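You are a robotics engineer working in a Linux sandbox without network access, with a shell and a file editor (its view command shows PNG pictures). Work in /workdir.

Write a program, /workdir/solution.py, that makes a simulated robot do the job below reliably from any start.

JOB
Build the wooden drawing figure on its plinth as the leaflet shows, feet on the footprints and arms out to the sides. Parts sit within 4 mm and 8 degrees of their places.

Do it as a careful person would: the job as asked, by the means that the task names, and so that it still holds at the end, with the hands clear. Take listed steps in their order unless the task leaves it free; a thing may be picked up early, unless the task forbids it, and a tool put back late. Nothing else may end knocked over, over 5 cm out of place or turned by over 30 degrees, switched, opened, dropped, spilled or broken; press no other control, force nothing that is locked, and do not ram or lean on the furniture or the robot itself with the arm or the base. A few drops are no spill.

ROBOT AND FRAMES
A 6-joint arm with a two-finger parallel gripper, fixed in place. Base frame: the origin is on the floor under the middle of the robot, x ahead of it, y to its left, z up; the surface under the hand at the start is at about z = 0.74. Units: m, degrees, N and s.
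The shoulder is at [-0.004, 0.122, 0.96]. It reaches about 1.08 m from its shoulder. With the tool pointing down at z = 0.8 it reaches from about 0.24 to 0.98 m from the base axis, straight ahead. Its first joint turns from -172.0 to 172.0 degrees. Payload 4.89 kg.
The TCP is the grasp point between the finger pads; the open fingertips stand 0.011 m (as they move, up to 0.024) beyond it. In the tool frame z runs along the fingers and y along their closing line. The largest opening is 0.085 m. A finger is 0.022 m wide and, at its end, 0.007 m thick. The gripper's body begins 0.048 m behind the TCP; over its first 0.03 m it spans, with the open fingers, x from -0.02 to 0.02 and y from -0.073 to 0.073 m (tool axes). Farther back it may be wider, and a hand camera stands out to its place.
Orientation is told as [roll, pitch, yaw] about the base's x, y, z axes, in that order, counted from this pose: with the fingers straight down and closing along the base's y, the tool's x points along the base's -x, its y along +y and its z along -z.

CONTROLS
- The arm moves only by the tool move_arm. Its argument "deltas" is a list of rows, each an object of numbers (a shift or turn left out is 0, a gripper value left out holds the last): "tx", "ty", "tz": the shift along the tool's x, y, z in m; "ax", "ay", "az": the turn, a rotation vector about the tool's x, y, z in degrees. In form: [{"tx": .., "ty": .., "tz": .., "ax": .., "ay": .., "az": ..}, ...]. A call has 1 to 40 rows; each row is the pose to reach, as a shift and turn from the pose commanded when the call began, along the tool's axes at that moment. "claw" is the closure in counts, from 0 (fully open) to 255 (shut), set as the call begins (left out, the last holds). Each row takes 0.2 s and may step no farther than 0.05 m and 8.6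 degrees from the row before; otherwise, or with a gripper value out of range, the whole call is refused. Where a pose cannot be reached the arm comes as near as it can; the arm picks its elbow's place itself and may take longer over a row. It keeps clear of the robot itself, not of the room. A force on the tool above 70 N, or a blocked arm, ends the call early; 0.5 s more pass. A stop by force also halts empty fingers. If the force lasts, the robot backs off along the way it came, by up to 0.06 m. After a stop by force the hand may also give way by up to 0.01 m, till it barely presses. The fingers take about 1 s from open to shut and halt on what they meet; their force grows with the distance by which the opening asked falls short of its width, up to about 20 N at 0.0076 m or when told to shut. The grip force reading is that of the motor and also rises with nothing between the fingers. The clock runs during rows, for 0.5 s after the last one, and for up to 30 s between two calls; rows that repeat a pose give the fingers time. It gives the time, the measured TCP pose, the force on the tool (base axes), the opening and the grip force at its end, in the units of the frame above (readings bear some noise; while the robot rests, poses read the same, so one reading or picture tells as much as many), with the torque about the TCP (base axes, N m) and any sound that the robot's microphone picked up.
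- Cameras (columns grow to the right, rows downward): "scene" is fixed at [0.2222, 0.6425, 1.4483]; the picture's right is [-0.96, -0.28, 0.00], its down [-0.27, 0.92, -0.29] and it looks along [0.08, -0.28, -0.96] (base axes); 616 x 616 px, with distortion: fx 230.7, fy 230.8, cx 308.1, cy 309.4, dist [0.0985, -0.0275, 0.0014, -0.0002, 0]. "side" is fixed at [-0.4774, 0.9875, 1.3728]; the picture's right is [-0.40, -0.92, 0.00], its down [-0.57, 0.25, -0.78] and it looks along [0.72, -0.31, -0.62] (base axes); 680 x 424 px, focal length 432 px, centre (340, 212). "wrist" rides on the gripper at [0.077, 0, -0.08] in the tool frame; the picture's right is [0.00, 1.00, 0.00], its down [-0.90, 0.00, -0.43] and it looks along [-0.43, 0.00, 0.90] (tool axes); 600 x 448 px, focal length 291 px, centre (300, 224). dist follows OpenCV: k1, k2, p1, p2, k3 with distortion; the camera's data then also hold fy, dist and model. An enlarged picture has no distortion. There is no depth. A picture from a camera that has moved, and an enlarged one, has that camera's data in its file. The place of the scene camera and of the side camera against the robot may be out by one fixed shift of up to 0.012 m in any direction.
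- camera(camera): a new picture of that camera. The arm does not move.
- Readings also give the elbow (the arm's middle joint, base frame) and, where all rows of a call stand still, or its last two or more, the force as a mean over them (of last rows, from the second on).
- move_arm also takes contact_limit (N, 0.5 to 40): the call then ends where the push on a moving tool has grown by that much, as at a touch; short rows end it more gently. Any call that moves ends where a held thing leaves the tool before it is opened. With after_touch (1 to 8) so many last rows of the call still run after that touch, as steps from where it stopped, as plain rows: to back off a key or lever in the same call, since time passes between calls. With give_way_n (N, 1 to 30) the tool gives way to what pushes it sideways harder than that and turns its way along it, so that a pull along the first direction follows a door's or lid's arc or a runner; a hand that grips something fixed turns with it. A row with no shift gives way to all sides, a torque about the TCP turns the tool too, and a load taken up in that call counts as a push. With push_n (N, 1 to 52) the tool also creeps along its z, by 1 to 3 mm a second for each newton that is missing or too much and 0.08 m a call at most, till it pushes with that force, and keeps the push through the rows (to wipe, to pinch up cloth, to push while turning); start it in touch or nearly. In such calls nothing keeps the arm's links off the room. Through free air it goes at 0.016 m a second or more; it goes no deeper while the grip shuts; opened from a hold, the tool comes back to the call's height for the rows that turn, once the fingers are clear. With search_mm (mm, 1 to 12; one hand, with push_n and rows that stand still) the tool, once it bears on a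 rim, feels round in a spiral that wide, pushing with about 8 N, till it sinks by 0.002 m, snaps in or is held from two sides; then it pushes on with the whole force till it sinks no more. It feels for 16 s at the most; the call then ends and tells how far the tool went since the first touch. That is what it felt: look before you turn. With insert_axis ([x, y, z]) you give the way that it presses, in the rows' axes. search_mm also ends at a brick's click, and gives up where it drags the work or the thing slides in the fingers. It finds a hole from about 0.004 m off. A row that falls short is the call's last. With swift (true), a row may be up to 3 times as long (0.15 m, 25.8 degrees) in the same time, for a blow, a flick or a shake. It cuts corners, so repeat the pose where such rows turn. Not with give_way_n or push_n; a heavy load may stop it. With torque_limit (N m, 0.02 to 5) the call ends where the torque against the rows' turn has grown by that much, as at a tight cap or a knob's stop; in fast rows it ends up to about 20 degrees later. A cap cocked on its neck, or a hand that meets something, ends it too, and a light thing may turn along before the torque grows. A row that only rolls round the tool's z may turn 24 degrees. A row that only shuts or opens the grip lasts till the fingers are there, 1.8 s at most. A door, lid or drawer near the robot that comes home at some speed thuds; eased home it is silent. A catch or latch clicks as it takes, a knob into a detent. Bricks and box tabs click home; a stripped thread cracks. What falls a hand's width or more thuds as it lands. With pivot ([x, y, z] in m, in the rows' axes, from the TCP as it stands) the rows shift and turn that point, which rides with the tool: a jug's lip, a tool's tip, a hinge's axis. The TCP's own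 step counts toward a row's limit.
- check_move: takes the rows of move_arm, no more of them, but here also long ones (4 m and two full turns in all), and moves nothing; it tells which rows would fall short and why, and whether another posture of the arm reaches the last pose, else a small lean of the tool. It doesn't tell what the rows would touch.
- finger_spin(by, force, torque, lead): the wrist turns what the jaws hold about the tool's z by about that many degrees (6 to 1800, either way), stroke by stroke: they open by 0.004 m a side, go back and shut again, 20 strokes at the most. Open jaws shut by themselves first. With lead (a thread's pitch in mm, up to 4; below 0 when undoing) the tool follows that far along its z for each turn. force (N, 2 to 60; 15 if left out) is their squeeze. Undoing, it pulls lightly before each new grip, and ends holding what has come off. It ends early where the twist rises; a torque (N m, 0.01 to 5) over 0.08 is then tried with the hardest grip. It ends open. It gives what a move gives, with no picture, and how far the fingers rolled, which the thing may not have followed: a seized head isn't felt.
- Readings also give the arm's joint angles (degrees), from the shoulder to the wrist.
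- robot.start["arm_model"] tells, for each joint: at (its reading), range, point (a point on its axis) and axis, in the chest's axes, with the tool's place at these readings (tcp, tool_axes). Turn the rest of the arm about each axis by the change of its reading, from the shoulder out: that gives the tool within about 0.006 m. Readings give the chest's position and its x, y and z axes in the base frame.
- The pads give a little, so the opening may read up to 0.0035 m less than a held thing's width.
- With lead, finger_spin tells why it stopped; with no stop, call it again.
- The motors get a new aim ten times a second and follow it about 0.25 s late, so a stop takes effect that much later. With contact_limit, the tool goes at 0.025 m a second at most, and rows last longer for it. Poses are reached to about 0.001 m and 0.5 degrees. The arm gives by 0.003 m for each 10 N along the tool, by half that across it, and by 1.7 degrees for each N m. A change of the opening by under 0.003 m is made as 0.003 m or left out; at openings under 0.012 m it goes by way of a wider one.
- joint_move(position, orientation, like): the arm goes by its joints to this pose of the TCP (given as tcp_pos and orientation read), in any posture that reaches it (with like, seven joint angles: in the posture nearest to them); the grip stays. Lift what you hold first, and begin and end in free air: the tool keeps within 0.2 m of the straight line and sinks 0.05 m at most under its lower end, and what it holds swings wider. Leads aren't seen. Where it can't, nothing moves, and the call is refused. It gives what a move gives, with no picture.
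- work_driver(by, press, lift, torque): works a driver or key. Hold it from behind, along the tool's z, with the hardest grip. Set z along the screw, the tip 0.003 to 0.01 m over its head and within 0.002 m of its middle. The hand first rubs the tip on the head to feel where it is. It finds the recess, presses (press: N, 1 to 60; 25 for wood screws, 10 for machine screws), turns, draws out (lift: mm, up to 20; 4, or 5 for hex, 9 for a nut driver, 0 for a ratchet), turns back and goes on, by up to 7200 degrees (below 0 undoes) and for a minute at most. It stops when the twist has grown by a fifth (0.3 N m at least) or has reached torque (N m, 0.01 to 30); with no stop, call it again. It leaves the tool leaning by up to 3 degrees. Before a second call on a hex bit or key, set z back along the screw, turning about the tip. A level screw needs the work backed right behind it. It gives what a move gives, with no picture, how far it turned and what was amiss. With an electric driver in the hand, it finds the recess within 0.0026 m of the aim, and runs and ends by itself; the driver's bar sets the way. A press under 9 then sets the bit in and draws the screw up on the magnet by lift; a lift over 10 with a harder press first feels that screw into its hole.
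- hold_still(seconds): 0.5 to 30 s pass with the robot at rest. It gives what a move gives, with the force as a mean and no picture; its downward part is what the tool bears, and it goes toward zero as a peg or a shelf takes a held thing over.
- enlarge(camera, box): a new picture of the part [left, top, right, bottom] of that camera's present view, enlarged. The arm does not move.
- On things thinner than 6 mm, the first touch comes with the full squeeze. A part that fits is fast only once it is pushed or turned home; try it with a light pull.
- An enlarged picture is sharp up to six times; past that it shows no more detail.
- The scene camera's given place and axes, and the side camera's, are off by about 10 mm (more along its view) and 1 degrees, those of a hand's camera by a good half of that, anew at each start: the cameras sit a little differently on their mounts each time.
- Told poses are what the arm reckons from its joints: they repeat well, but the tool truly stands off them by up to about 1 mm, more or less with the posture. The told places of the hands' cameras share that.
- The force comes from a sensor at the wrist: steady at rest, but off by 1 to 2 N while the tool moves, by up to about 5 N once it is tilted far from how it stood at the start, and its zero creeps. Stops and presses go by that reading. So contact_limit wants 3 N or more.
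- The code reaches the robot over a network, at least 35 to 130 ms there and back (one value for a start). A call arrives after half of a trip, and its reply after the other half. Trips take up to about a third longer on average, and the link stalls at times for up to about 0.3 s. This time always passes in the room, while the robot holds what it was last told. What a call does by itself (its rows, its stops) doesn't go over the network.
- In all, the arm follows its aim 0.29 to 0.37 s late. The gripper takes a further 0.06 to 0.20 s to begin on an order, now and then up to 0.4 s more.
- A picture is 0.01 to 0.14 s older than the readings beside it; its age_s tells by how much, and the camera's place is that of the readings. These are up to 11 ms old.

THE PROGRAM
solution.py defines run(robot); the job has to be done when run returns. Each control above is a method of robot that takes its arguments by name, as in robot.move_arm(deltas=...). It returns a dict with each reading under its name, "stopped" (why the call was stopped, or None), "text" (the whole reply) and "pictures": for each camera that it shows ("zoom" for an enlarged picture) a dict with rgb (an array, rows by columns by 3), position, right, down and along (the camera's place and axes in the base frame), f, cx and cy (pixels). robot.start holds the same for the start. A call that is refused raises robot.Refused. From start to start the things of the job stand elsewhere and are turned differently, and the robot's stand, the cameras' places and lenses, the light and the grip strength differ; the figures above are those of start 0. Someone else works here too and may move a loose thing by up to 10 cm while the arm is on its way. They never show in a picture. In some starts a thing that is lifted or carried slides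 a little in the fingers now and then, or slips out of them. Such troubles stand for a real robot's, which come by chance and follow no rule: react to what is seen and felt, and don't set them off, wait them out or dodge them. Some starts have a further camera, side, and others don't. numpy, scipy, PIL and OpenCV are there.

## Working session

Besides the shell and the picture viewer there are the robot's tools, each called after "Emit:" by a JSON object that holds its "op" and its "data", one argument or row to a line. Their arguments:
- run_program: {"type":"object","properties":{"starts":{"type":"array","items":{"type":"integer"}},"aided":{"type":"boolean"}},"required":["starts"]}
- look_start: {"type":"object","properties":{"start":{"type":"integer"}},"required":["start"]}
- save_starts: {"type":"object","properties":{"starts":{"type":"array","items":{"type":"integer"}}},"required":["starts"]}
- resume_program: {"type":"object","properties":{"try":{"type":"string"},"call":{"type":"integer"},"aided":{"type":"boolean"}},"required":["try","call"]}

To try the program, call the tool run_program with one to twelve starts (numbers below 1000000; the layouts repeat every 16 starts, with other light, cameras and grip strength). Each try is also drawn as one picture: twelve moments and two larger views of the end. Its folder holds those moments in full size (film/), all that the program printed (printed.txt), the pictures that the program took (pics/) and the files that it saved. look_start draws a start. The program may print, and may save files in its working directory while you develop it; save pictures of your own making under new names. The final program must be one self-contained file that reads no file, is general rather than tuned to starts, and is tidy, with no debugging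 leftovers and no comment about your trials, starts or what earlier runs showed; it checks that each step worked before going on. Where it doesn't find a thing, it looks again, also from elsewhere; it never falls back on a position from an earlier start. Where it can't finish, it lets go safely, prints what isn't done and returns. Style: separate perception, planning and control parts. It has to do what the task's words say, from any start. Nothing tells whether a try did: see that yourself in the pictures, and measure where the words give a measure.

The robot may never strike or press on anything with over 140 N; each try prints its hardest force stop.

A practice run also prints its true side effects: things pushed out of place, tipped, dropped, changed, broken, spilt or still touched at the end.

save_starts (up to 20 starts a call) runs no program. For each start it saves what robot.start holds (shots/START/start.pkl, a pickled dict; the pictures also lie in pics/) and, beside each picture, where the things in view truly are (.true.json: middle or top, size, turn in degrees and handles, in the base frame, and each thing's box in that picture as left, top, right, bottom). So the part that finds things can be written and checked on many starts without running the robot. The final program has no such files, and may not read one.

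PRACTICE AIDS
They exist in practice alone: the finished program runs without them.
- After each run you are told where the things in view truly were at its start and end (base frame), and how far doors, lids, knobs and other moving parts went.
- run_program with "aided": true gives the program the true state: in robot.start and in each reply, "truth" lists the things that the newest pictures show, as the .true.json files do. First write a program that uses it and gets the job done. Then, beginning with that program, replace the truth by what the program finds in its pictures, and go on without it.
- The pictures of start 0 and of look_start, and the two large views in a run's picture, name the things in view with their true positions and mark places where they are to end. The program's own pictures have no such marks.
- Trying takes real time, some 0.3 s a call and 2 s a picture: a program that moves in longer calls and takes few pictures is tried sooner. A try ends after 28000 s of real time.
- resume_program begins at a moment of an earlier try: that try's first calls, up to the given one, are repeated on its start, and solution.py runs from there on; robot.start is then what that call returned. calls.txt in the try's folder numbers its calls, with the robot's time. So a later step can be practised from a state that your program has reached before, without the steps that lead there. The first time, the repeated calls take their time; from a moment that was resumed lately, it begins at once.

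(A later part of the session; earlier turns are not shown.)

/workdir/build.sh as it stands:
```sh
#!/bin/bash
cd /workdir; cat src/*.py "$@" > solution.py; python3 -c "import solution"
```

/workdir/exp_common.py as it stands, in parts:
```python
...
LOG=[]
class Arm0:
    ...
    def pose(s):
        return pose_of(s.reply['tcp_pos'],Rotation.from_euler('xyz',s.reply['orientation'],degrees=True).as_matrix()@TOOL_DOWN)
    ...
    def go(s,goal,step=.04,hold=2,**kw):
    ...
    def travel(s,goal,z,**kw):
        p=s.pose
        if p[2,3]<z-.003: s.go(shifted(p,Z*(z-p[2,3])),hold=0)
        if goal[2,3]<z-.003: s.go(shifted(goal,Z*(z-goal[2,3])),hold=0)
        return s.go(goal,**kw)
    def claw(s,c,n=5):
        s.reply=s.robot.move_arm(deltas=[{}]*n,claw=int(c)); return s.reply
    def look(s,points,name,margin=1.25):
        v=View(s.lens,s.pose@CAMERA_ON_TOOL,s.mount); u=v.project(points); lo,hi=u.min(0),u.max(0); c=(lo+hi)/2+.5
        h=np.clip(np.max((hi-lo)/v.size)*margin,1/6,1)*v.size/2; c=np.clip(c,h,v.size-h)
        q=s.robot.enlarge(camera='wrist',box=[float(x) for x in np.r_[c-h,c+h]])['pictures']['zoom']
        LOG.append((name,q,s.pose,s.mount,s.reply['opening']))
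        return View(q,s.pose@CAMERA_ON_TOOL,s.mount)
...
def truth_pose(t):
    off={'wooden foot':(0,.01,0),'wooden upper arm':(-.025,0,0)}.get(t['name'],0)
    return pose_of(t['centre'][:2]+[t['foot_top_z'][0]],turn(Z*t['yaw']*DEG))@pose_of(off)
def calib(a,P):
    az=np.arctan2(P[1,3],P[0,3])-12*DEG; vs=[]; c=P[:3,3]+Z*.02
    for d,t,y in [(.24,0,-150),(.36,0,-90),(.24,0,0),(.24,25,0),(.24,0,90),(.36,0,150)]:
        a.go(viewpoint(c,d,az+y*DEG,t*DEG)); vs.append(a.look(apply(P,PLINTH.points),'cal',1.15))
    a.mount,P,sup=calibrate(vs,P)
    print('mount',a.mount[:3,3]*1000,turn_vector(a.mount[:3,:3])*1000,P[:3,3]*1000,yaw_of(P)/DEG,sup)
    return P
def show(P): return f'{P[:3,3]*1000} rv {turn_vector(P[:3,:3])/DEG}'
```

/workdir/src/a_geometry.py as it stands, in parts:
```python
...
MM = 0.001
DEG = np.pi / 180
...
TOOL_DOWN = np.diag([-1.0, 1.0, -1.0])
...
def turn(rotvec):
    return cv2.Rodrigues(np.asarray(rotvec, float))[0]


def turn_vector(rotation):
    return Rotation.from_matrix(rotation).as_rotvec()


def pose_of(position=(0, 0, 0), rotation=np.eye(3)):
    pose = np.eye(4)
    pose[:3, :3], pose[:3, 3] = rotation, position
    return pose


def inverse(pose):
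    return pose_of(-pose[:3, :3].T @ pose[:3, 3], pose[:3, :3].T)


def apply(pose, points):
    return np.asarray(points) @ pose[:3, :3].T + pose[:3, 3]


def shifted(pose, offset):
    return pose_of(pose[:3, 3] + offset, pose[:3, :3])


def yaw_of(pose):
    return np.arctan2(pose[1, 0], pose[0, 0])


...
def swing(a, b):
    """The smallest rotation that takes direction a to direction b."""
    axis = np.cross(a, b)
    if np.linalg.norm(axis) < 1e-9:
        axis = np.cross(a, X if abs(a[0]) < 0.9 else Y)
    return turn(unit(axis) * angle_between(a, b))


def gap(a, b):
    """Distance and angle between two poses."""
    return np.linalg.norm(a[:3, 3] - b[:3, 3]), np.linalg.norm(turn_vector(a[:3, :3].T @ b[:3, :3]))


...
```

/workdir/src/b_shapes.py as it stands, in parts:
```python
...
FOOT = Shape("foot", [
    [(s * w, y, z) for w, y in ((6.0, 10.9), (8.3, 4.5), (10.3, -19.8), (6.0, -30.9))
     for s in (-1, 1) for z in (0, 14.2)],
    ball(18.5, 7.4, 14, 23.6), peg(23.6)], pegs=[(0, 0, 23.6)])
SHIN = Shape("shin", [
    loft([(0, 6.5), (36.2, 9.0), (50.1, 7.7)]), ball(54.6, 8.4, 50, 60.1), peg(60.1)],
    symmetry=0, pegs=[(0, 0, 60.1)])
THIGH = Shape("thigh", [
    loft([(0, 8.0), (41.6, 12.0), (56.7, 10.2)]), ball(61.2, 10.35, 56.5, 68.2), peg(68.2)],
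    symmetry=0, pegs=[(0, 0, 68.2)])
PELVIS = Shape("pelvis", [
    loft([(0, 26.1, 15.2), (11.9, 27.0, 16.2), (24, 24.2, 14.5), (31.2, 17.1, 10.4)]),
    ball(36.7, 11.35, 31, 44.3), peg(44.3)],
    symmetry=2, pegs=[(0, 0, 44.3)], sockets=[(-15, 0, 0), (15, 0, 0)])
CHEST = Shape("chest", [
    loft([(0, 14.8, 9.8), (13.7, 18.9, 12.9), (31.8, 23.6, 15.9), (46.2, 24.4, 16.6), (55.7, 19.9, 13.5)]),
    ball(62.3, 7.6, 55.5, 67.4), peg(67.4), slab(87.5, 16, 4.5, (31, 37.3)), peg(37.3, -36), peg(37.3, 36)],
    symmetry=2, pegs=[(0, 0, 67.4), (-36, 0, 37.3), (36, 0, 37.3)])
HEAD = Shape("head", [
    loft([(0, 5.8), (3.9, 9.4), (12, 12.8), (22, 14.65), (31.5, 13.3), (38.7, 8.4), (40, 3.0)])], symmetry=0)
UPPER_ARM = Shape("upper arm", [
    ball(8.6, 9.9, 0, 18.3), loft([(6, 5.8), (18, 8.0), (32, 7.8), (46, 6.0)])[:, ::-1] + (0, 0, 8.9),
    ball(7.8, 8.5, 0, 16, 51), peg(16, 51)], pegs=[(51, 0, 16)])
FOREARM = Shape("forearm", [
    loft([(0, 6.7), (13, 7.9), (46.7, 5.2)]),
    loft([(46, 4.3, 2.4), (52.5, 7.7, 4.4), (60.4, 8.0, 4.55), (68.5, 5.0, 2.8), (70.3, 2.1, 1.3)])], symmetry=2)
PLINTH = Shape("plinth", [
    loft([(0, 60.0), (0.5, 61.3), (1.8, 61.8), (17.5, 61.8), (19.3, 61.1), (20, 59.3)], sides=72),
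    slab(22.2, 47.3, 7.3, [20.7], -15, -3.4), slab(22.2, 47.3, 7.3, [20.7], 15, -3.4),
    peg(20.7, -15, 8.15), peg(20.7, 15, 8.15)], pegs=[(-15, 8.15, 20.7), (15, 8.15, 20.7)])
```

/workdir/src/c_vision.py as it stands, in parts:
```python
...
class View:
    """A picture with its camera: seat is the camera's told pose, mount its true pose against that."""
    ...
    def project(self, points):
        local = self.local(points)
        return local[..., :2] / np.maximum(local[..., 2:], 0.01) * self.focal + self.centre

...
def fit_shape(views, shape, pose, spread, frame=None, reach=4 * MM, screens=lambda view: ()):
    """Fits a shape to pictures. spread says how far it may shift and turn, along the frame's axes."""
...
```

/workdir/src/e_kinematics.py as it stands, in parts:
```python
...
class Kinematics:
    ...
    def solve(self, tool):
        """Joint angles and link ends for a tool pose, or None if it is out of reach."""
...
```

Emit:
{"op": "run_program", "data": {
  "starts": [7],
  "aided": true
}}

```text
start 7: the program ran to its end; ended at 101 s after 70 calls; force stops 0; side effects: figure foot is still touched; picture: runs/005_start7/film.png
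truly, at the start (base frame, m): wooden foot middle [0.097, 0.591, 0.757], turned 54.0 degrees; wooden foot middle [-0.002, 0.761, 0.757], turned -1.0 degrees; wooden shin middle [0.137, 0.791, 0.775], turned 89.0 degrees; wooden shin middle [0.259, 0.536, 0.787], turned 68.0 degrees; wooden thigh middle [0.514, 0.459, 0.779], turned 133.0 degrees; wooden thigh middle [0.441, 0.575, 0.779], turned 135.0 degrees; wooden pelvis middle [0.247, 0.758, 0.767], turned -46.0 degrees; wooden chest middle [-0.017, 0.594, 0.779], turned -38.0 degrees; wooden head middle [0.198, 0.815, 0.76], turned -26.0 degrees; wooden upper arm middle [0.329, 0.678, 0.753], turned -6.0 degrees; wooden upper arm middle [0.424, 0.316, 0.753], turned 51.0 degrees; wooden forearm middle [0.345, 0.46, 0.787], turned -36.0 degrees; wooden forearm middle [0.423, 0.477, 0.787], turned -36.0 degrees; peg board middle [0.342, 0.5, 0.751], turned -36.0 degrees; figure plinth middle [0.201, 0.64, 0.755], turned -45.0 degrees; leaflet middle [0.478, 0.775, 0.873], turned -44.0 degrees
truly, at the end (base frame, m): wooden foot middle [0.189, 0.649, 0.783], turned -45.0 degrees; wooden foot middle [-0.002, 0.761, 0.757], turned -1.0 degrees; wooden shin middle [0.137, 0.791, 0.775], turned 89.0 degrees; wooden shin middle [0.259, 0.536, 0.787], turned 68.0 degrees; wooden thigh middle [0.514, 0.459, 0.779], turned 133.0 degrees; wooden thigh middle [0.441, 0.575, 0.779], turned 135.0 degrees; wooden pelvis middle [0.247, 0.758, 0.767], turned -46.0 degrees; wooden chest middle [-0.017, 0.594, 0.779], turned -38.0 degrees; wooden head middle [0.198, 0.815, 0.76], turned -26.0 degrees; wooden upper arm middle [0.329, 0.678, 0.753], turned -6.0 degrees; wooden upper arm middle [0.424, 0.316, 0.753], turned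 51.0 degrees; wooden forearm middle [0.345, 0.46, 0.787], turned -36.0 degrees; wooden forearm middle [0.423, 0.477, 0.787], turned -36.0 degrees; figure plinth middle [0.201, 0.64, 0.755], turned -45.0 degrees; peg board middle [0.342, 0.5, 0.751], turned -36.0 degrees; leaflet middle [0.478, 0.775, 0.873], turned -44.0 degrees
w 0.042 37.6 []
down5 [0.26 0.12 7.94] [189.9 648.9 793.3] [0.0, -0.4, -44.7] F [0.08, -0.26, 2.38] T [-0.05, -0.05, 0.0] w 0.042 37.6 []
down6 [ 0.26 -0.2   5.52] [189.7 648.7 790.9] [-0.1, -0.4, -44.7] F [0.21, -0.18, 0.83] T [-0.07, -0.09, -0.01] w 0.042 37.8 []
down7 [ 0.26 -0.02  5.74] [189.8 648.8 791.1] [0.0, -0.4, -44.7] F [0.14, -0.05, -0.05] T [-0.01, -0.07, -0.01] w 0.042 37.3 []
down8 [0.26 0.12 4.34] [189.9 648.9 789.7] [0.0, -0.4, -44.7] F [0.19, 0.04, 0.54] T [-0.04, 0.03, -0.01] w 0.042 37.8 []
down9 [0.26 0.12 3.24] [189.9 648.9 788.6] [0.0, -0.4, -44.7] F [-0.03, 0.27, 0.21] T [-0.09, 0.01, -0.02] w 0.042 37.3 []
down10 [0.19 0.05 2.24] [189.8 648.9 787.6] [0.0, -0.4, -44.7] F [0.19, -0.08, 0.42] T [0.01, 0.06, 0.0] w 0.042 37.4 []
down11 [0.48 0.05 1.24] [190.  648.7 786.6] [0.0, -0.4, -44.7] F [-0.28, 0.05, 0.36] T [-0.03, -0.05, -0.01] w 0.042 37.1 []
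down12 [0.4  0.12 0.14] [190.  648.8 785.5] [0.0, -0.4, -44.7] F [0.17, -0.16, 0.81] T [-0.01, 0.04, 0.0] w 0.042 37.6 []
down13 [ 0.26 -0.02 -0.96] [189.8 648.8 784.4] [0.0, -0.4, -44.7] F [-0.15, -0.41, 0.81] T [0.05, 0.02, 0.0] w 0.042 38.0 []
down14 [ 0.22 -0.06 -1.08] [189.8 648.8 784.3] [-0.1, -0.3, -44.7] F [-0.08, -0.63, 2.75] T [0.06, 0.02, 0.0] w 0.042 38.0 []
down15 [ 0.22  0.08 -1.18] [189.9 648.9 784.2] [-0.1, -0.3, -44.7] F [-0.16, -1.19, 5.63] T [0.09, 0.05, 0.01] w 0.042 37.0 []
hand [-0.14 10.05 24.72] rv [-0.07  0.52  0.35] -> [-0.07 10.02 24.8 ] rv [0.27 0.96 0.37] 0.756 [ 0.57  0.16  0.39 10.37 21.22 12.34]
up0 [ 0.15  0.01 -1.08] [189.8 648.9 784.3] [-0.1, -0.3, -44.7] F [-0.1, -0.64, 3.75] T [0.06, 0.0, 0.0] w 0.042 37.2 []
up1 [ 0.26 -0.02 -1.06] [189.8 648.8 784.3] [0.0, -0.4, -44.7] F [-0.1, -0.29, 1.31] T [0.07, 0.03, -0.01] w 0.042 37.6 []
up2 [ 0.41 -0.16 -0.06] [189.8 648.6 785.3] [0.0, -0.4, -44.7] F [-0.09, -0.42, 0.48] T [0.06, 0.0, 0.0] w 0.042 37.5 []
up3 [ 0.12 -0.02  0.84] [189.7 648.9 786.2] [0.0, -0.4, -44.7] F [-0.19, -0.01, 0.04] T [-0.01, -0.04, 0.0] w 0.042 37.9 []
up4 [ 0.48 -0.09  2.04] [189.9 648.6 787.4] [0.0, -0.4, -44.7] F [-0.05, -0.31, -0.15] T [0.04, 0.0, -0.01] w 0.042 37.5 []
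up5 [0.48 0.05 2.74] [190.  648.7 788.1] [0.0, -0.4, -44.7] F [0.01, -0.39, -0.48] T [0.07, 0.04, -0.02] w 0.042 37.3 []
up6 [0.33 0.05 3.84] [189.9 648.8 789.2] [0.0, -0.4, -44.7] F [-0.13, -0.42, -0.26] T [0.05, 0.0, -0.03] w 0.042 37.5 []
up7 [ 0.55 -0.02  4.84] [190.  648.6 790.2] [0.0, -0.4, -44.7] F [-0.11, -0.45, 0.05] T [0.09, -0.01, -0.02] w 0.042 37.9 []
```

```bash
cd /workdir; head -28 runs/005_start7/printed.txt | cut -c1-200; python3 -c "
import pickle,numpy as np,cv2
L=pickle.load(open('runs/005_start7/log.pkl','rb'))
f=lambda i: L[i][1]['rgb'][:,:,::-1]
cv2.imwrite('v/a.png',cv2.resize(np.vstack([np.hstack([f(i) for i in r]) for r in [(9,14,16),(17,18,19)]]),None,fx=.75,fy=.75,interpolation=cv2.INTER_AREA))
"
```

```text
mount [-1.11 -4.86  3.37] [-1.61 -1.7   3.63] [201.71 639.54 739.94] -45.18301183670219 0.8376438929585888
30 0.0751 0.1
60 0.0653 0.0
90 0.0551 0.1
120 0.0452 0.0
150 0.0351 0.0
180 0.0252 0.0
210 0.0151 0.1
235 0.0064 0.0
255 0.0 31.5
0 0.0853 0.1
foot [ 88.91 596.88 740.  ] rv [ 0.  0. 54.] [ 89.76 597.27 739.85] rv [ 0.   -0.   54.56] 0.9537037037037037
at grasp [ 97.4 591.8 764.1] [0.2, 0.0, 54.5] F [0.51, 0.1, 0.02] T [0.03, 0.13, 0.0] w 0.0623 0.1 []
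[ 97.91 591.48 764.35] rv [-82.49 159.98   0.  ]
closed [ 97.4 591.8 764.2] [0.2, 0.0, 54.5] F [0.71, -0.4, 0.11] T [0.06, 0.09, -0.01] w 0.042 37.9 []
lifted [ 97.4 591.5 864.5] [0.2, 0.0, 54.5] F [0.36, -0.3, -0.11] T [-0.01, 0.12, -0.03] w 0.042 38.1 []
hand [-0.02  9.31 24.28] rv [ 0.2   0.   -0.06] -> [-0.14 10.05 24.72] rv [-0.07  0.52  0.35] 0.6666666666666666 [ 0.41  0.08  0.31  8.68 11.21  8.62]
hover [189.7 649.  815.1] [0.0, -0.4, -44.7] F [0.24, 0.14, -0.2] T [-0.01, 0.0, 0.01] w 0.042 37.4 []
hand [-0.14 10.05 24.72] rv [-0.07  0.52  0.35] -> [-0.12 10.01 24.98] rv [0.24 1.22 0.47] 0.816 [ 0.45  0.11  0.31  7.76 16.59  9.43]
err [-0.09  0.05 13.24] rv [0.07 0.12 0.13]
err [-0.16  0.12 13.24] rv [0.07 0.12 0.13]
down0 [-0.16  0.12 12.34] [189.6 649.2 797.7] [0.0, -0.4, -44.7] F [-0.1, -0.28, -0.03] T [0.01, 0.0, 0.01] w 0.042 38.1 []
down1 [ 0.05 -0.09 11.24] [189.6 648.9 796.6] [0.0, -0.4, -44.7] F [-0.05, -0.26, -0.33] T [0.05, 0.01, 0.0] w 0.042 37.4 []
down2 [ 0.05 -0.09 10.24] [189.6 648.9 795.6] [0.0, -0.4, -44.7] F [-0.23, -0.07, -0.39] T [-0.01, -0.03, 0.0] w 0.042 37.5 []
down3 [0.05 0.19 8.94] [189.8 649.1 794.3] [0.0, -0.4, -44.7] F [-0.12, 0.24, -0.06] T [-0.05, -0.02, -0.01] w 0.042 37.6 []
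down4 [0.05 0.05 8.14] [189.7 649.  793.5] [0.0, -0.4, -44.7] F [-0.11, 0.21, 0.49] T [-0.04, 0.01, -0.01] w 0.042 37.6 []
down5 [0.26 0.12 7.94] [189.9 648.9 793.3] [0.0, -0.4, -44.7] F [0.08, -0.26, 2.38] T [-0.05, -0.05, 0.0] w 0.042 37.6 []
down6 [ 0.26 -0.2   5.52] [189.7 648.7 790.9] [-0.1, -0.4, -44.7] F [0.21, -0.18, 0.83] T [-0.07, -0.09, -0.01] w 0.042 37.8 []
```

View /workdir/v/a.png

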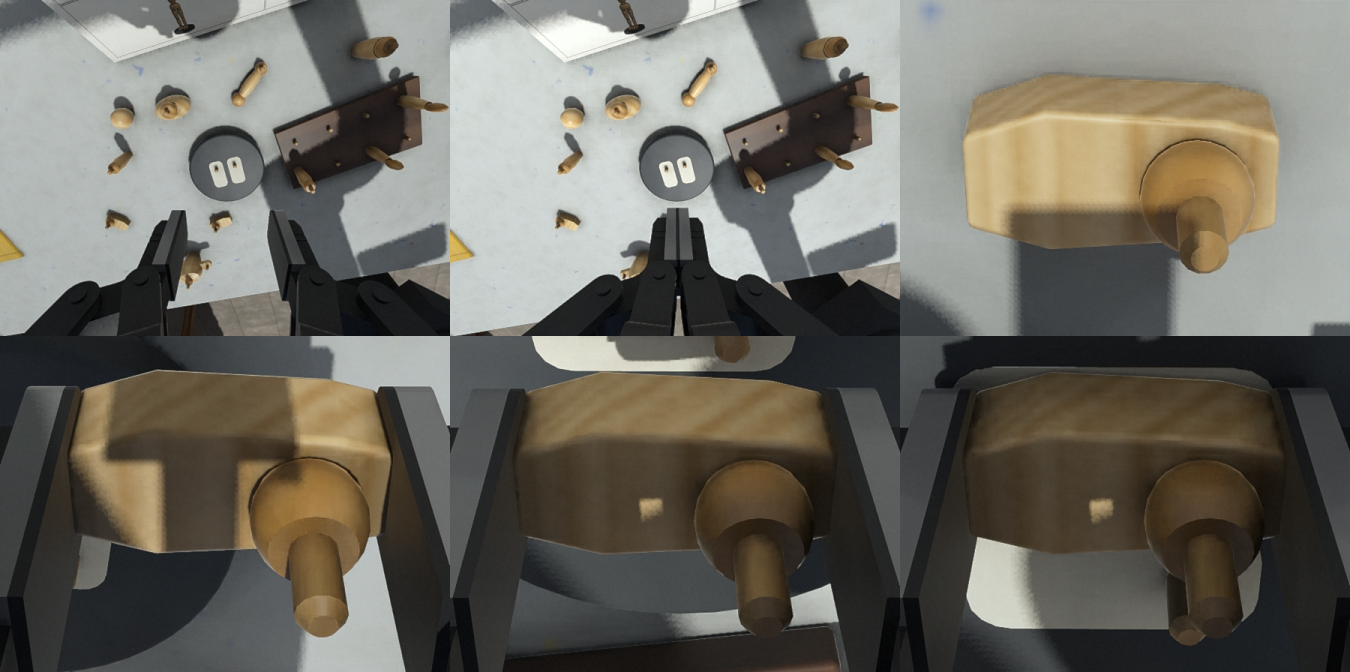

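```bash
cd /workdir
sed -i 's/pegs=\[(-15, 8.15, 20.7), (15, 8.15, 20.7)\]/pegs=[(-15, 8.15, 20), (15, 8.15, 20)]/' src/b_shapes.py
cat > exp1.py <<'EOF'
def run(robot):
    a=Arm0(robot); T={}
    for t in robot.start['truth']: T.setdefault(t['name'].replace('wooden ',''),[]).append(truth_pose(t))
    try:
        P=calib(a,T['figure plinth'][0])
        F=T['foot'][0]
        G=pose_of((0,-.01,.0245),TOOL_DOWN)
        Q=P@pose_of(PLINTH.pegs[0])
        if a.kin.solve(F@G) is None or a.kin.solve(Q@G) is None: G=G@pose_of(rotation=turn(Z*np.pi))
        a.travel(shifted(F@G,Z*.07),.9,claw=70)
        v=a.look(apply(F,FOOT.points),'foot')
        f=fit_shape([v],FOOT,shifted(F,Z*(P[2,3]-.74)),[.01,.01,.0002,1e-4,1e-4,.2]); F=f.pose
        a.go(F@G,step=.02)
        H=inverse(a.pose)@F
        a.claw(255,6)
        a.go(shifted(a.pose,Z*.1),step=.02)
        def inhand(H):
            v=a.look(apply(a.pose@H,FOOT.points),'inhand')
            f=fit_shape([v],FOOT,a.pose@H,[.001,.002,.001,.01,.01,.02],frame=a.pose,reach=.002)
            H2=inverse(a.pose)@f.pose; return H2
        H=inhand(H)
        a.travel(shifted(Q@inverse(H),Z*.03),.88)
        def rep(tag):
            r=a.reply; print(tag,(inverse(Q)@a.pose@H)[:3,3]*1000,'F',Q[:3,:3].T@r.get('mean force',r['contact_force']),r['stopped'],[l for l in r['text'].split('\n') if 'sound' in l or 'hear' in l or 'click' in l])
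        for off in (1,1.5,2,2.5,3,-1,-1.5,-2,-2.5):
            for k in range(2): a.go(shifted(Q@pose_of((off*MM,0,0))@inverse(H),Z*.013))
            a.go(shifted(a.pose,-Z*.010),step=.002,hold=0,contact_limit=5); rep(f'off {off}')
        for k in range(2): a.go(shifted(Q@inverse(H),Z*.013))
        a.go(shifted(a.pose,-Z*.010),step=.002); rep('in')
        for d in (1,1,1,-1,-1,-1,-1,-1,-1,1,1,1):
            a.go(shifted(a.pose,Q[:3,0]*d*.0005)); rep('side')
        for d in (3,2,2,2,2,2,-2,-2,-2,-2,-2,-2,-2,-2):
            a.go(shifted(a.pose,-Z*.001*d)); rep('z')
        a.go(shifted(Q@inverse(H),Z*.002)); a.go(shifted(Q@inverse(H),Z*-.001)); rep('seat')
        a.claw(90); rep('open')
        a.go(shifted(a.pose,Z*.08)); rep('up')
        v=a.look(apply(Q,FOOT.points),'placed')
        f=fit_shape([v],FOOT,Q,[.01,.01,.0002,1e-4,1e-4,.2]); print(show(inverse(Q)@f.pose))
    finally:
        pickle.dump(LOG,open('log.pkl','wb'))
EOF
./build.sh exp_common.py exp1.py
```

```text
(no output)
```

Emit:
{"op": "run_program", "data": {
  "starts": [7],
  "aided": true
}}

```text
start 7: the program ran to its end; ended at 134 s after 83 calls; force stops 0; side effects: none; picture: runs/006_start7/film.png
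truly, at the start (base frame, m): wooden foot middle [0.097, 0.591, 0.757], turned 54.0 degrees; wooden foot middle [-0.002, 0.761, 0.757], turned -1.0 degrees; wooden shin middle [0.137, 0.791, 0.775], turned 89.0 degrees; wooden shin middle [0.259, 0.536, 0.787], turned 68.0 degrees; wooden thigh middle [0.514, 0.459, 0.779], turned 133.0 degrees; wooden thigh middle [0.441, 0.575, 0.779], turned 135.0 degrees; wooden pelvis middle [0.247, 0.758, 0.767], turned -46.0 degrees; wooden chest middle [-0.017, 0.594, 0.779], turned -38.0 degrees; wooden head middle [0.198, 0.815, 0.76], turned -26.0 degrees; wooden upper arm middle [0.329, 0.678, 0.753], turned -6.0 degrees; wooden upper arm middle [0.424, 0.316, 0.753], turned 51.0 degrees; wooden forearm middle [0.345, 0.46, 0.787], turned -36.0 degrees; wooden forearm middle [0.423, 0.477, 0.787], turned -36.0 degrees; peg board middle [0.342, 0.5, 0.751], turned -36.0 degrees; figure plinth middle [0.201, 0.64, 0.755], turned -45.0 degrees; leaflet middle [0.478, 0.775, 0.873], turned -44.0 degrees
truly, at the end (base frame, m): wooden foot middle [0.071, 0.687, 0.757], turned 66.0 degrees; wooden foot middle [-0.002, 0.761, 0.757], turned -1.0 degrees; wooden shin middle [0.137, 0.791, 0.775], turned 89.0 degrees; wooden shin middle [0.259, 0.536, 0.787], turned 68.0 degrees; wooden thigh middle [0.514, 0.459, 0.779], turned 133.0 degrees; wooden thigh middle [0.441, 0.575, 0.779], turned 135.0 degrees; wooden pelvis middle [0.247, 0.758, 0.767], turned -46.0 degrees; wooden chest middle [-0.017, 0.594, 0.779], turned -38.0 degrees; wooden head middle [0.198, 0.815, 0.76], turned -26.0 degrees; wooden upper arm middle [0.329, 0.678, 0.753], turned -6.0 degrees; wooden upper arm middle [0.424, 0.316, 0.753], turned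 51.0 degrees; wooden forearm middle [0.345, 0.46, 0.787], turned -36.0 degrees; wooden forearm middle [0.423, 0.477, 0.787], turned -36.0 degrees; figure plinth middle [0.202, 0.641, 0.755], turned -46.0 degrees; peg board middle [0.342, 0.5, 0.751], turned -36.0 degrees; leaflet middle [0.478, 0.775, 0.873], turned -44.0 degrees
 2.08 -0.18  5.14] F [-0.35  0.35 -0.1 ] stopped in row 5: the force on the tool changed by as much as was asked; the commanded pose now lies on the row's line, as far along as the tool got []
off 3 [ 2.69 -0.04  5.05] F [ 0.64 -1.49  3.6 ] None []
off -1 [-1.1   0.43  5.07] F [0.35 0.21 1.3 ] stopped in row 6: the force on the tool changed by as much as was asked; the commanded pose now lies on the row's line, as far along as the tool got []
off -1.5 [-1.25 -0.22  5.02] F [ 0.64 -1.49  4.  ] None []
off -2 [-1.35 -0.46  5.16] F [-0.14 -0.28  1.1 ] stopped in row 5: the force on the tool changed by as much as was asked; the commanded pose now lies on the row's line, as far along as the tool got []
off -2.5 [-2.74  0.14  5.12] F [0.64 0.07 0.5 ] stopped in row 6: the force on the tool changed by as much as was asked; the commanded pose now lies on the row's line, as far along as the tool got []
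in [0.42 0.39 5.15] F [ 0.91 -1.45  5.2 ] None []
side [0.42 0.39 5.15] F [ 0.86 -1.46  5.28] None []
side [0.42 0.39 5.15] F [ 0.85 -1.4   5.3 ] None []
side [0.31 0.43 5.16] F [-2.33  0.96  4.98] None []
side [0.31 0.43 5.16] F [-2.35  0.98  4.9 ] None []
side [0.4  0.39 5.15] F [ 0.9  -1.53  5.61] None []
side [0.42 0.39 5.15] F [ 0.91 -1.52  5.67] None []
side [0.32 0.39 5.15] F [ 3.39 -1.34  5.67] None []
side [0.32 0.39 5.15] F [ 3.41 -1.3   5.69] None []
side [-0.21  0.39  5.15] F [ 4.26 -1.16  5.65] None []
side [-0.46  0.6   5.15] F [ 3.5  -1.54  5.78] None []
side [-0.43  0.53  5.15] F [ 1.22 -1.75  5.77] None []
side [-0.43  0.53  5.15] F [ 0.95 -1.77  5.7 ] None []
z [-0.43  0.57  5.17] F [ 1.77 -3.76 11.97] None []
z [-0.43  0.61  5.18] F [ 2.31 -5.11 16.51] None []
z [-0.43  0.66  5.2 ] F [ 2.85 -6.43 21.02] None []
z [-0.43  0.7   5.12] F [ 3.38 -7.67 25.47] None []
z [-0.54  0.71  5.15] F [ 2.9  -5.97 29.4 ] None []
z [-0.54  0.76  5.17] F [ 3.38 -7.1  33.65] None []
z [-0.54  0.71  5.15] F [ 2.85 -5.92 29.63] None []
z [-0.47  0.74  5.13] F [ 2.38 -4.62 25.19] None []
z [-0.54  0.77  5.12] F [ 1.86 -3.39 20.71] None []
z [-0.54  0.73  5.2 ] F [ 1.33 -2.19 16.32] None []
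z [-0.54  0.73  5.2 ] F [ 0.86 -1.   12.  ] None []
z [-0.54  0.69  5.18] F [0.37 0.29 7.48] None []
z [-0.43  0.39  5.15] F [-0.2   1.68  3.48] None []
z [-0.64  0.27  6.23] F [0.23 0.11 0.91] None []
seat [0.05 0.52 5.19] F [ 0.63 -2.16 19.07] None []
open [-0.6   1.01  4.59] F [ 0.06 -1.17  0.48] None []
up [ 0.4   0.35 75.57] F [ 0.4  -0.3   0.12] None []
[0. 0. 0.] rv [0. 0. 0.]
```

```bash
cd /workdir; head -26 $(ls -d runs/* | tail -1)/printed.txt | cut -c1-200
```

```text
mount [-1.37 -5.22  3.9 ] [-1.82 -0.57  0.17] [201.84 639.59 739.35] -44.967196419013646 0.8379913316395158
off 1 [ 0.84 -0.09  5.18] F [ 1.27 -1.56  4.3 ] None []
off 1.5 [0.73 0.01 5.15] F [-0.07 -0.07  0.5 ] stopped in row 6: the force on the tool changed by as much as was asked; the commanded pose now lies on the row's line, as far along as the tool got []
off 2 [ 1.76 -0.07  4.97] F [0.64 0.07 0.4 ] stopped in row 6: the force on the tool changed by as much as was asked; the commanded pose now lies on the row's line, as far along as the tool got []
off 2.5 [ 2.08 -0.18  5.14] F [-0.35  0.35 -0.1 ] stopped in row 5: the force on the tool changed by as much as was asked; the commanded pose now lies on the row's line, as far along as the tool got [
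off 3 [ 2.69 -0.04  5.05] F [ 0.64 -1.49  3.6 ] None []
off -1 [-1.1   0.43  5.07] F [0.35 0.21 1.3 ] stopped in row 6: the force on the tool changed by as much as was asked; the commanded pose now lies on the row's line, as far along as the tool got []
off -1.5 [-1.25 -0.22  5.02] F [ 0.64 -1.49  4.  ] None []
off -2 [-1.35 -0.46  5.16] F [-0.14 -0.28  1.1 ] stopped in row 5: the force on the tool changed by as much as was asked; the commanded pose now lies on the row's line, as far along as the tool got []
off -2.5 [-2.74  0.14  5.12] F [0.64 0.07 0.5 ] stopped in row 6: the force on the tool changed by as much as was asked; the commanded pose now lies on the row's line, as far along as the tool got []
in [0.42 0.39 5.15] F [ 0.91 -1.45  5.2 ] None []
side [0.42 0.39 5.15] F [ 0.86 -1.46  5.28] None []
side [0.42 0.39 5.15] F [ 0.85 -1.4   5.3 ] None []
side [0.31 0.43 5.16] F [-2.33  0.96  4.98] None []
side [0.31 0.43 5.16] F [-2.35  0.98  4.9 ] None []
side [0.4  0.39 5.15] F [ 0.9  -1.53  5.61] None []
side [0.42 0.39 5.15] F [ 0.91 -1.52  5.67] None []
side [0.32 0.39 5.15] F [ 3.39 -1.34  5.67] None []
side [0.32 0.39 5.15] F [ 3.41 -1.3   5.69] None []
side [-0.21  0.39  5.15] F [ 4.26 -1.16  5.65] None []
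side [-0.46  0.6   5.15] F [ 3.5  -1.54  5.78] None []
side [-0.43  0.53  5.15] F [ 1.22 -1.75  5.77] None []
side [-0.43  0.53  5.15] F [ 0.95 -1.77  5.7 ] None []
z [-0.43  0.57  5.17] F [ 1.77 -3.76 11.97] None []
z [-0.43  0.61  5.18] F [ 2.31 -5.11 16.51] None []
z [-0.43  0.66  5.2 ] F [ 2.85 -6.43 21.02] None []
```

```bash
cd /workdir && python3 -c "
import pickle,numpy as np,cv2
L=pickle.load(open('runs/006_start7/log.pkl','rb'))
f=lambda i: L[i][1]['rgb'][:,:,::-1]
cv2.imwrite('v/a.png',cv2.resize(np.hstack([f(i) for i in (5,6,7)]),None,fx=.5,fy=.5,interpolation=cv2.INTER_AREA))
"; sed -n 10,24p runs/006_start7/calls.txt | tr '\n' ';'
```

```text
10 16.3 s enlarge;11 19.1 s move_arm;12 19.2 s enlarge;13 24.4 s move_arm;14 26.0 s move_arm;15 26.1 s enlarge;16 28.2 s move_arm;17 31.0 s move_arm;18 33.2 s move_arm;19 33.4 s enlarge;20 34.4 s move_arm;21 37.8 s move_arm;22 39.5 s move_arm;23 40.9 s move_arm;24 42.3 s move_arm;
```

View /workdir/v/a.png

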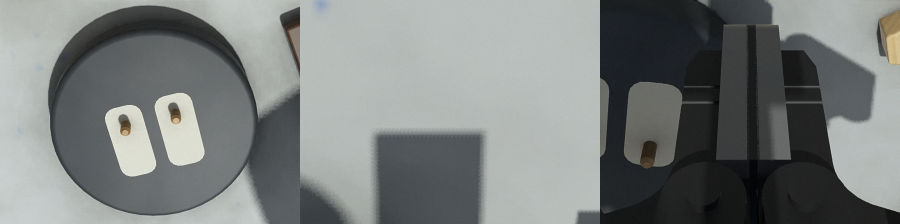

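```bash
cd /workdir
cat >> exp_common.py <<'EOF'
def fresh(robot):
    T={}
    for t in robot.camera(camera='scene')['truth']: T.setdefault(t['name'].replace('wooden ',''),[]).append(truth_pose(t))
    return T
EOF
python3 - <<'EOF'
s=open('/workdir/exp1.py').read()
s=s.replace("""        v=a.look(apply(F,FOOT.points),'foot')
""","""        F2=fresh(robot)['foot'][0]
        if gap(F,F2)[0]>.005: print('moved'); F=F2; a.travel(shifted(F@G,Z*.07),.9,claw=70)
        v=a.look(apply(F,FOOT.points),'foot')
""").replace("r['stopped'],","bool(r['stopped']),")
open('/workdir/exp1.py','w').write(s)
EOF
./build.sh exp_common.py exp1.py
```

```text
(no output)
```

Emit:
{"op": "run_program", "data": {
  "starts": [7],
  "aided": true
}}

```text
start 7: the program ran to its end; ended at 130 s after 84 calls; force stops 0; side effects: none; picture: runs/007_start7/film.png
truly, at the start (base frame, m): wooden foot middle [0.097, 0.591, 0.757], turned 54.0 degrees; wooden foot middle [-0.002, 0.761, 0.757], turned -1.0 degrees; wooden shin middle [0.137, 0.791, 0.775], turned 89.0 degrees; wooden shin middle [0.259, 0.536, 0.787], turned 68.0 degrees; wooden thigh middle [0.514, 0.459, 0.779], turned 133.0 degrees; wooden thigh middle [0.441, 0.575, 0.779], turned 135.0 degrees; wooden pelvis middle [0.247, 0.758, 0.767], turned -46.0 degrees; wooden chest middle [-0.017, 0.594, 0.779], turned -38.0 degrees; wooden head middle [0.198, 0.815, 0.76], turned -26.0 degrees; wooden upper arm middle [0.329, 0.678, 0.753], turned -6.0 degrees; wooden upper arm middle [0.424, 0.316, 0.753], turned 51.0 degrees; wooden forearm middle [0.345, 0.46, 0.787], turned -36.0 degrees; wooden forearm middle [0.423, 0.477, 0.787], turned -36.0 degrees; peg board middle [0.342, 0.5, 0.751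], turned -36.0 degrees; figure plinth middle [0.201, 0.64, 0.755], turned -45.0 degrees; leaflet middle [0.478, 0.775, 0.873], turned -44.0 degrees
truly, at the end (base frame, m): wooden foot middle [0.189, 0.649, 0.777], turned -44.0 degrees; wooden foot middle [-0.002, 0.761, 0.757], turned -1.0 degrees; wooden shin middle [0.137, 0.791, 0.775], turned 89.0 degrees; wooden shin middle [0.259, 0.536, 0.787], turned 68.0 degrees; wooden thigh middle [0.514, 0.459, 0.779], turned 133.0 degrees; wooden thigh middle [0.441, 0.575, 0.779], turned 135.0 degrees; wooden pelvis middle [0.247, 0.758, 0.767], turned -46.0 degrees; wooden chest middle [-0.017, 0.594, 0.779], turned -38.0 degrees; wooden head middle [0.198, 0.815, 0.76], turned -26.0 degrees; wooden upper arm middle [0.329, 0.678, 0.753], turned -6.0 degrees; wooden upper arm middle [0.424, 0.316, 0.753], turned 51.0 degrees; wooden forearm middle [0.345, 0.46, 0.787], turned -36.0 degrees; wooden forearm middle [0.423, 0.477, 0.787], turned -36.0 degrees; figure plinth middle [0.201, 0.64, 0.755], turned -45.0 degrees; peg board middle [0.342, 0.5, 0.751], turned -36.0 degrees; leaflet middle [0.478, 0.775, 0.873], turned -44.0 degrees
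mount [-0.95 -5.1   3.57] [-2.32 -2.13  2.07] [201.7  639.65 739.77] -45.08259676110703 0.8350515463917526
off 1 [0.65 0.32 2.85] F [ 0.28  0.28 -0.  ] False []
off 1.5 [0.89 0.04 7.95] F [-0.64 -0.78 -1.  ] True []
off 2 [1.2  0.29 7.58] F [-2.55  0.14 -2.2 ] True []
off 2.5 [1.69 0.15 9.17] F [-0.78  0.35  0.3 ] True []
off 3 [ 2.57  0.48 10.  ] F [ 0.5  -0.21  0.2 ] True []
off -1 [-0.9   0.54 10.  ] F [-0.78  1.48  0.9 ] True []
off -1.5 [-0.88  0.47 10.2 ] F [-0.35  0.64  0.7 ] True []
off -2 [-1.3   0.3  10.02] F [0.14 0.28 1.  ] True []
off -2.5 [-2.6   0.01 10.17] F [0.64 0.07 0.7 ] True []
in [ 0.49 -0.14  3.18] F [0.42 0.15 0.6 ] False []
side [ 0.49 -0.14  3.28] F [0.19 0.05 0.3 ] False []
side [ 1.11 -0.07  3.18] F [-0.04 -0.01  0.17] False []
side [1.28 0.   3.08] F [-0.12 -0.06  0.22] False []
side [1.25 0.07 3.08] F [-0.47  0.11  0.31] False []
side [1.25 0.07 3.08] F [-0.13  0.26  0.28] False []
side [ 0.53 -0.14  2.88] F [ 1.38 -0.16 -0.01] False []
side [ 0.46 -0.07  2.88] F [ 1.92  0.12 -0.11] False []
side [ 0.37 -0.02  2.9 ] F [ 3.56  0.42 -0.03] False []
side [0.36 0.05 2.8 ] F [5.76 0.56 0.08] False []
side [0.3  0.   2.78] F [3.96 0.26 0.09] False []
side [0.3  0.   2.78] F [ 3.88  0.32 -0.  ] False []
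side [0.28 0.07 2.78] F [ 1.4  -0.05 -0.04] False []
z [ 0.12  0.07 -0.12] F [0.49 0.18 0.79] False []
z [ 0.12  0.12 -0.4 ] F [ 0.81 -0.83  4.13] False []
z [ 0.16  0.19 -0.4 ] F [ 1.22 -1.72  7.26] False []
z [ 0.09  0.3  -0.49] F [ 1.77 -2.92 11.58] False []
z [ 0.09  0.3  -0.49] F [ 2.35 -4.11 16.08] False []
z [ 0.09  0.44 -0.49] F [ 2.87 -5.29 20.52] False []
z [ 0.09  0.44 -0.49] F [ 2.47 -4.35 16.9 ] False []
z [ 0.16  0.51 -0.49] F [ 2.15 -3.61 14.1 ] False []
z [ 0.16  0.51 -0.49] F [ 1.6  -2.44  9.68] False []
z [ 0.16  0.47 -0.4 ] F [ 1.04 -1.25  5.16] False []
z [ 0.21  0.43 -0.42] F [ 0.39 -0.01  1.11] False []
z [0.26 0.36 2.38] F [-0.41  0.23 -0.06] False []
z [0.33 0.29 4.28] F [ 0.31 -0.1  -0.35] False []
z [0.33 0.29 6.18] F [-0.14  0.1  -0.01] False []
seat [ 0.22 -0.05 -0.18] F [4.22 1.24 2.48] False []
open [ 0.3  -0.09 -0.2 ] F [ 0.62 -0.1  -0.13] False []
up [-0.12  0.09 78.62] F [ 0.67 -0.6  -0.37] False []
[-0.21  0.08  0.07] rv [-0.   -0.    0.56]
```

```bash
cd /workdir && head -6 $(ls -d runs/* | tail -1)/printed.txt | cut -c1-200
```

```text
mount [-0.95 -5.1   3.57] [-2.32 -2.13  2.07] [201.7  639.65 739.77] -45.08259676110703 0.8350515463917526
off 1 [0.65 0.32 2.85] F [ 0.28  0.28 -0.  ] False []
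off 1.5 [0.89 0.04 7.95] F [-0.64 -0.78 -1.  ] True []
off 2 [1.2  0.29 7.58] F [-2.55  0.14 -2.2 ] True []
off 2.5 [1.69 0.15 9.17] F [-0.78  0.35  0.3 ] True []
off 3 [ 2.57  0.48 10.  ] F [ 0.5  -0.21  0.2 ] True []
```

```bash
cd /workdir
cat > exp2.py <<'EOF'
GR={'foot':((0,-.01,.0245),70),'shin':((0,0,.052),140),'thigh':((0,0,.055),125),'pelvis':((0,0,.0265),100),'chest':((0,0,.05),100),'head':((0,0,.033),110),'upper arm':((.025,0,.0255),140),'forearm':((0,0,.0715),160)}
def run(robot):
    a=Arm0(robot); T=fresh(robot)
    try:
        P=calib(a,T['figure plinth'][0]); dz=P[2,3]-.74
        steps=[(FOOT,0,-1,0,0),(FOOT,1,-1,1,0),(SHIN,0,0,0,0),(SHIN,1,1,0,0),(THIGH,0,2,0,0),(THIGH,1,3,0,0),(PELVIS,0,4,0,0),(CHEST,0,6,0,0),(HEAD,0,7,0,0),(UPPER_ARM,0,7,1,180),(UPPER_ARM,1,7,2,0),(FOREARM,0,9,0,0),(FOREARM,1,10,0,0)]
        built={-1:(PLINTH,P)}; top=.9
        for n,(sh,k,par,pg,yaw) in enumerate(steps):
            print('=====',n,sh.name)
            def target():
                ps,pp=built[par]
                if sh is PELVIS:
                    u,v=[apply(built[i][1],THIGH.pegs[0]) for i in (4,5)]; d=v-u
                    print('  peg distance',np.linalg.norm(d)*1000)
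                    return pose_of((u+v)/2,turn(Z*np.arctan2(d[1],d[0])))
                Q=pose_of(apply(pp,ps.pegs[pg]),turn(Z*(yaw_of(P)+yaw*DEG)))
                if n>=9: Q[:3,:3]=swing(Z,pp[:3,2])@Q[:3,:3]
                return Q
            Q=target()
            side=np.sign((inverse(P)@Q)[0,3]) if abs((inverse(P)@Q)[0,3])>.005 else -1
            G=pose_of(GR[sh.name][0],TOOL_DOWN)
            if ((Q@G)[:3,0]@P[:3,0])*side<0: G=G@pose_of(rotation=turn(Z*np.pi))
            if a.kin.solve(Q@G) is None: G=G@pose_of(rotation=turn(Z*np.pi))
            while True:
                F=fresh(robot).get(sh.name); F=F[k] if F and len(F)==len(T[sh.name]) else T[sh.name][k]
                if sh.symmetry==0: F=pose_of(F[:3,3],turn(Z*yaw_of(Q)))
                if sh.symmetry==2 and a.kin.solve(F@G) is None: F=F@pose_of(rotation=turn(Z*np.pi))
                F=shifted(F,Z*dz)
                a.travel(shifted(F@G,Z*.05),top,claw=GR[sh.name][1])
                v=a.look(apply(F,sh.points),f'pre{n}')
                f=fit_shape([v],sh,F,[.01,.01,.0001,1e-4,1e-4,.2 if sh.symmetry else 1e-4]); print('  pre',(f.pose-F)[:3,3]*1000,f.support)
                if f.support>.4: break
            F=f.pose; LOG[-1]+=(F,)
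            a.go(shifted(F@G,Z*.01)); a.go(F@G,step=.02)
            H=inverse(a.pose)@F
            a.claw(255,6); print('  w',a.reply['opening'],a.reply['grasp_force'])
            a.go(shifted(a.pose,Z*.02),step=.005); print('  lift F',a.reply['mean force'])
            a.go(shifted(a.pose,Z*.09),step=.02)
            def inhand(H,tag):
                v=a.look(apply(a.pose@H,sh.points),tag)
                f=fit_shape([v],sh,a.pose@H,[.002,.002,.002,.03,.05,.05 if sh.symmetry else 1e-4],frame=a.pose,reach=.002)
                H2=inverse(a.pose)@f.pose; print('  '+tag,(H2-H)[:3,3]*1000,turn_vector(H2[:3,:3]@H[:3,:3].T)/DEG,round(f.support,2),a.reply['opening']); LOG[-1]+=(H,); return H2
            H0=H.copy(); inhand(H,f'hand{n}')
            H[1,3]-=apply(H,G[:3,3])[1]
            top=max(top,(Q@G)[2,3]+.05)
            hov=shifted(Q@inverse(H),Z*.035)
            a.travel(hov,top); H=inhand(H,f'hover{n}')
            for i in ([4,5] if sh is PELVIS else [par]):
                ps,pp=built[i]
                v=a.look(apply(pp,ps.points if ps is not PLINTH else np.concatenate(ps.pieces[1:])),f'target{n}')
                sp=[.002,.002,.0002,1e-4,1e-4,.05 if ps.symmetry else 1e-4]
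                if n>=9: sp[2:5]=[.001,.05,.05]
                f=fit_shape([v],ps,pp,sp,reach=.002,screens=lambda v:[apply(a.pose@H,p) for p in sh.pieces])
                print('  target',show(inverse(pp)@f.pose),round(f.support,2),f.count); built[i]=(ps,f.pose); LOG[-1]+=(f.pose,)
            Q=target()
            def rep(tag):
                r=a.reply; print('  '+tag,(inverse(Q)@a.pose@H)[:3,3]*1000,'F',Q[:3,:3].T@r.get('mean force',r['contact_force']),bool(r['stopped']),[l for l in r['text'].split('\n') if 'sound' in l or 'hear' in l or 'click' in l])
            for k in range(2): a.go(Q@pose_of((0,0,.013))@inverse(H))
            rep('above')
            for k in range(10):
                a.go(shifted(a.pose,-Q[:3,2]*(.002 if k<6 else .001)),step=.001); 
                if k>0: rep('down')
                if a.reply['mean force'][2]>2.5: break
            now=a.pose@H
            a.claw(GR[sh.name][1]); rep('open')
            a.go(shifted(a.pose,Z*.06),step=.01)
            v=a.look(apply(Q,sh.points),f'placed{n}')
            sp=[.002,.002,.0002,1e-4,1e-4,.1 if sh.symmetry else 1e-4]
            if n>=7: sp[2:5]=[.001,.05,.05]
            f=fit_shape([v],sh,Q,sp,reach=.003); print('  placed',show(inverse(Q)@f.pose),round(f.support,2),'in plinth',show(inverse(P)@f.pose))
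            built[n]=(sh,f.pose); LOG[-1]+=(f.pose,)
            top=max(top,apply(f.pose,sh.points)[:,2].max()+.09)
        a.travel(pose_of((.45,.4,1.1),turn(Z*.8)@TOOL_DOWN),top)
        r=robot.camera(camera='side')
        for t in r['truth']: print(t['name'],apply(inverse(P),t['centre'])*1000,t['yaw'],t['tilt'])
        v=View(r['pictures']['side'],pose_of(r['pictures']['side']['position'],np.array([r['pictures']['side'][k] for k in ('right','down','along')]).T))
        u=v.project(P[:3,3]+Z*.18)
        q=robot.enlarge(camera='side',box=[u[0]-130,u[1]-81,u[0]+130,u[1]+81])['pictures']['zoom']; cv2.imwrite('final.png',q['rgb'][:,:,::-1])
    finally:
        pickle.dump(LOG,open('log.pkl','wb'))
EOF
./build.sh exp_common.py exp2.py
```

```text
(no output)
```

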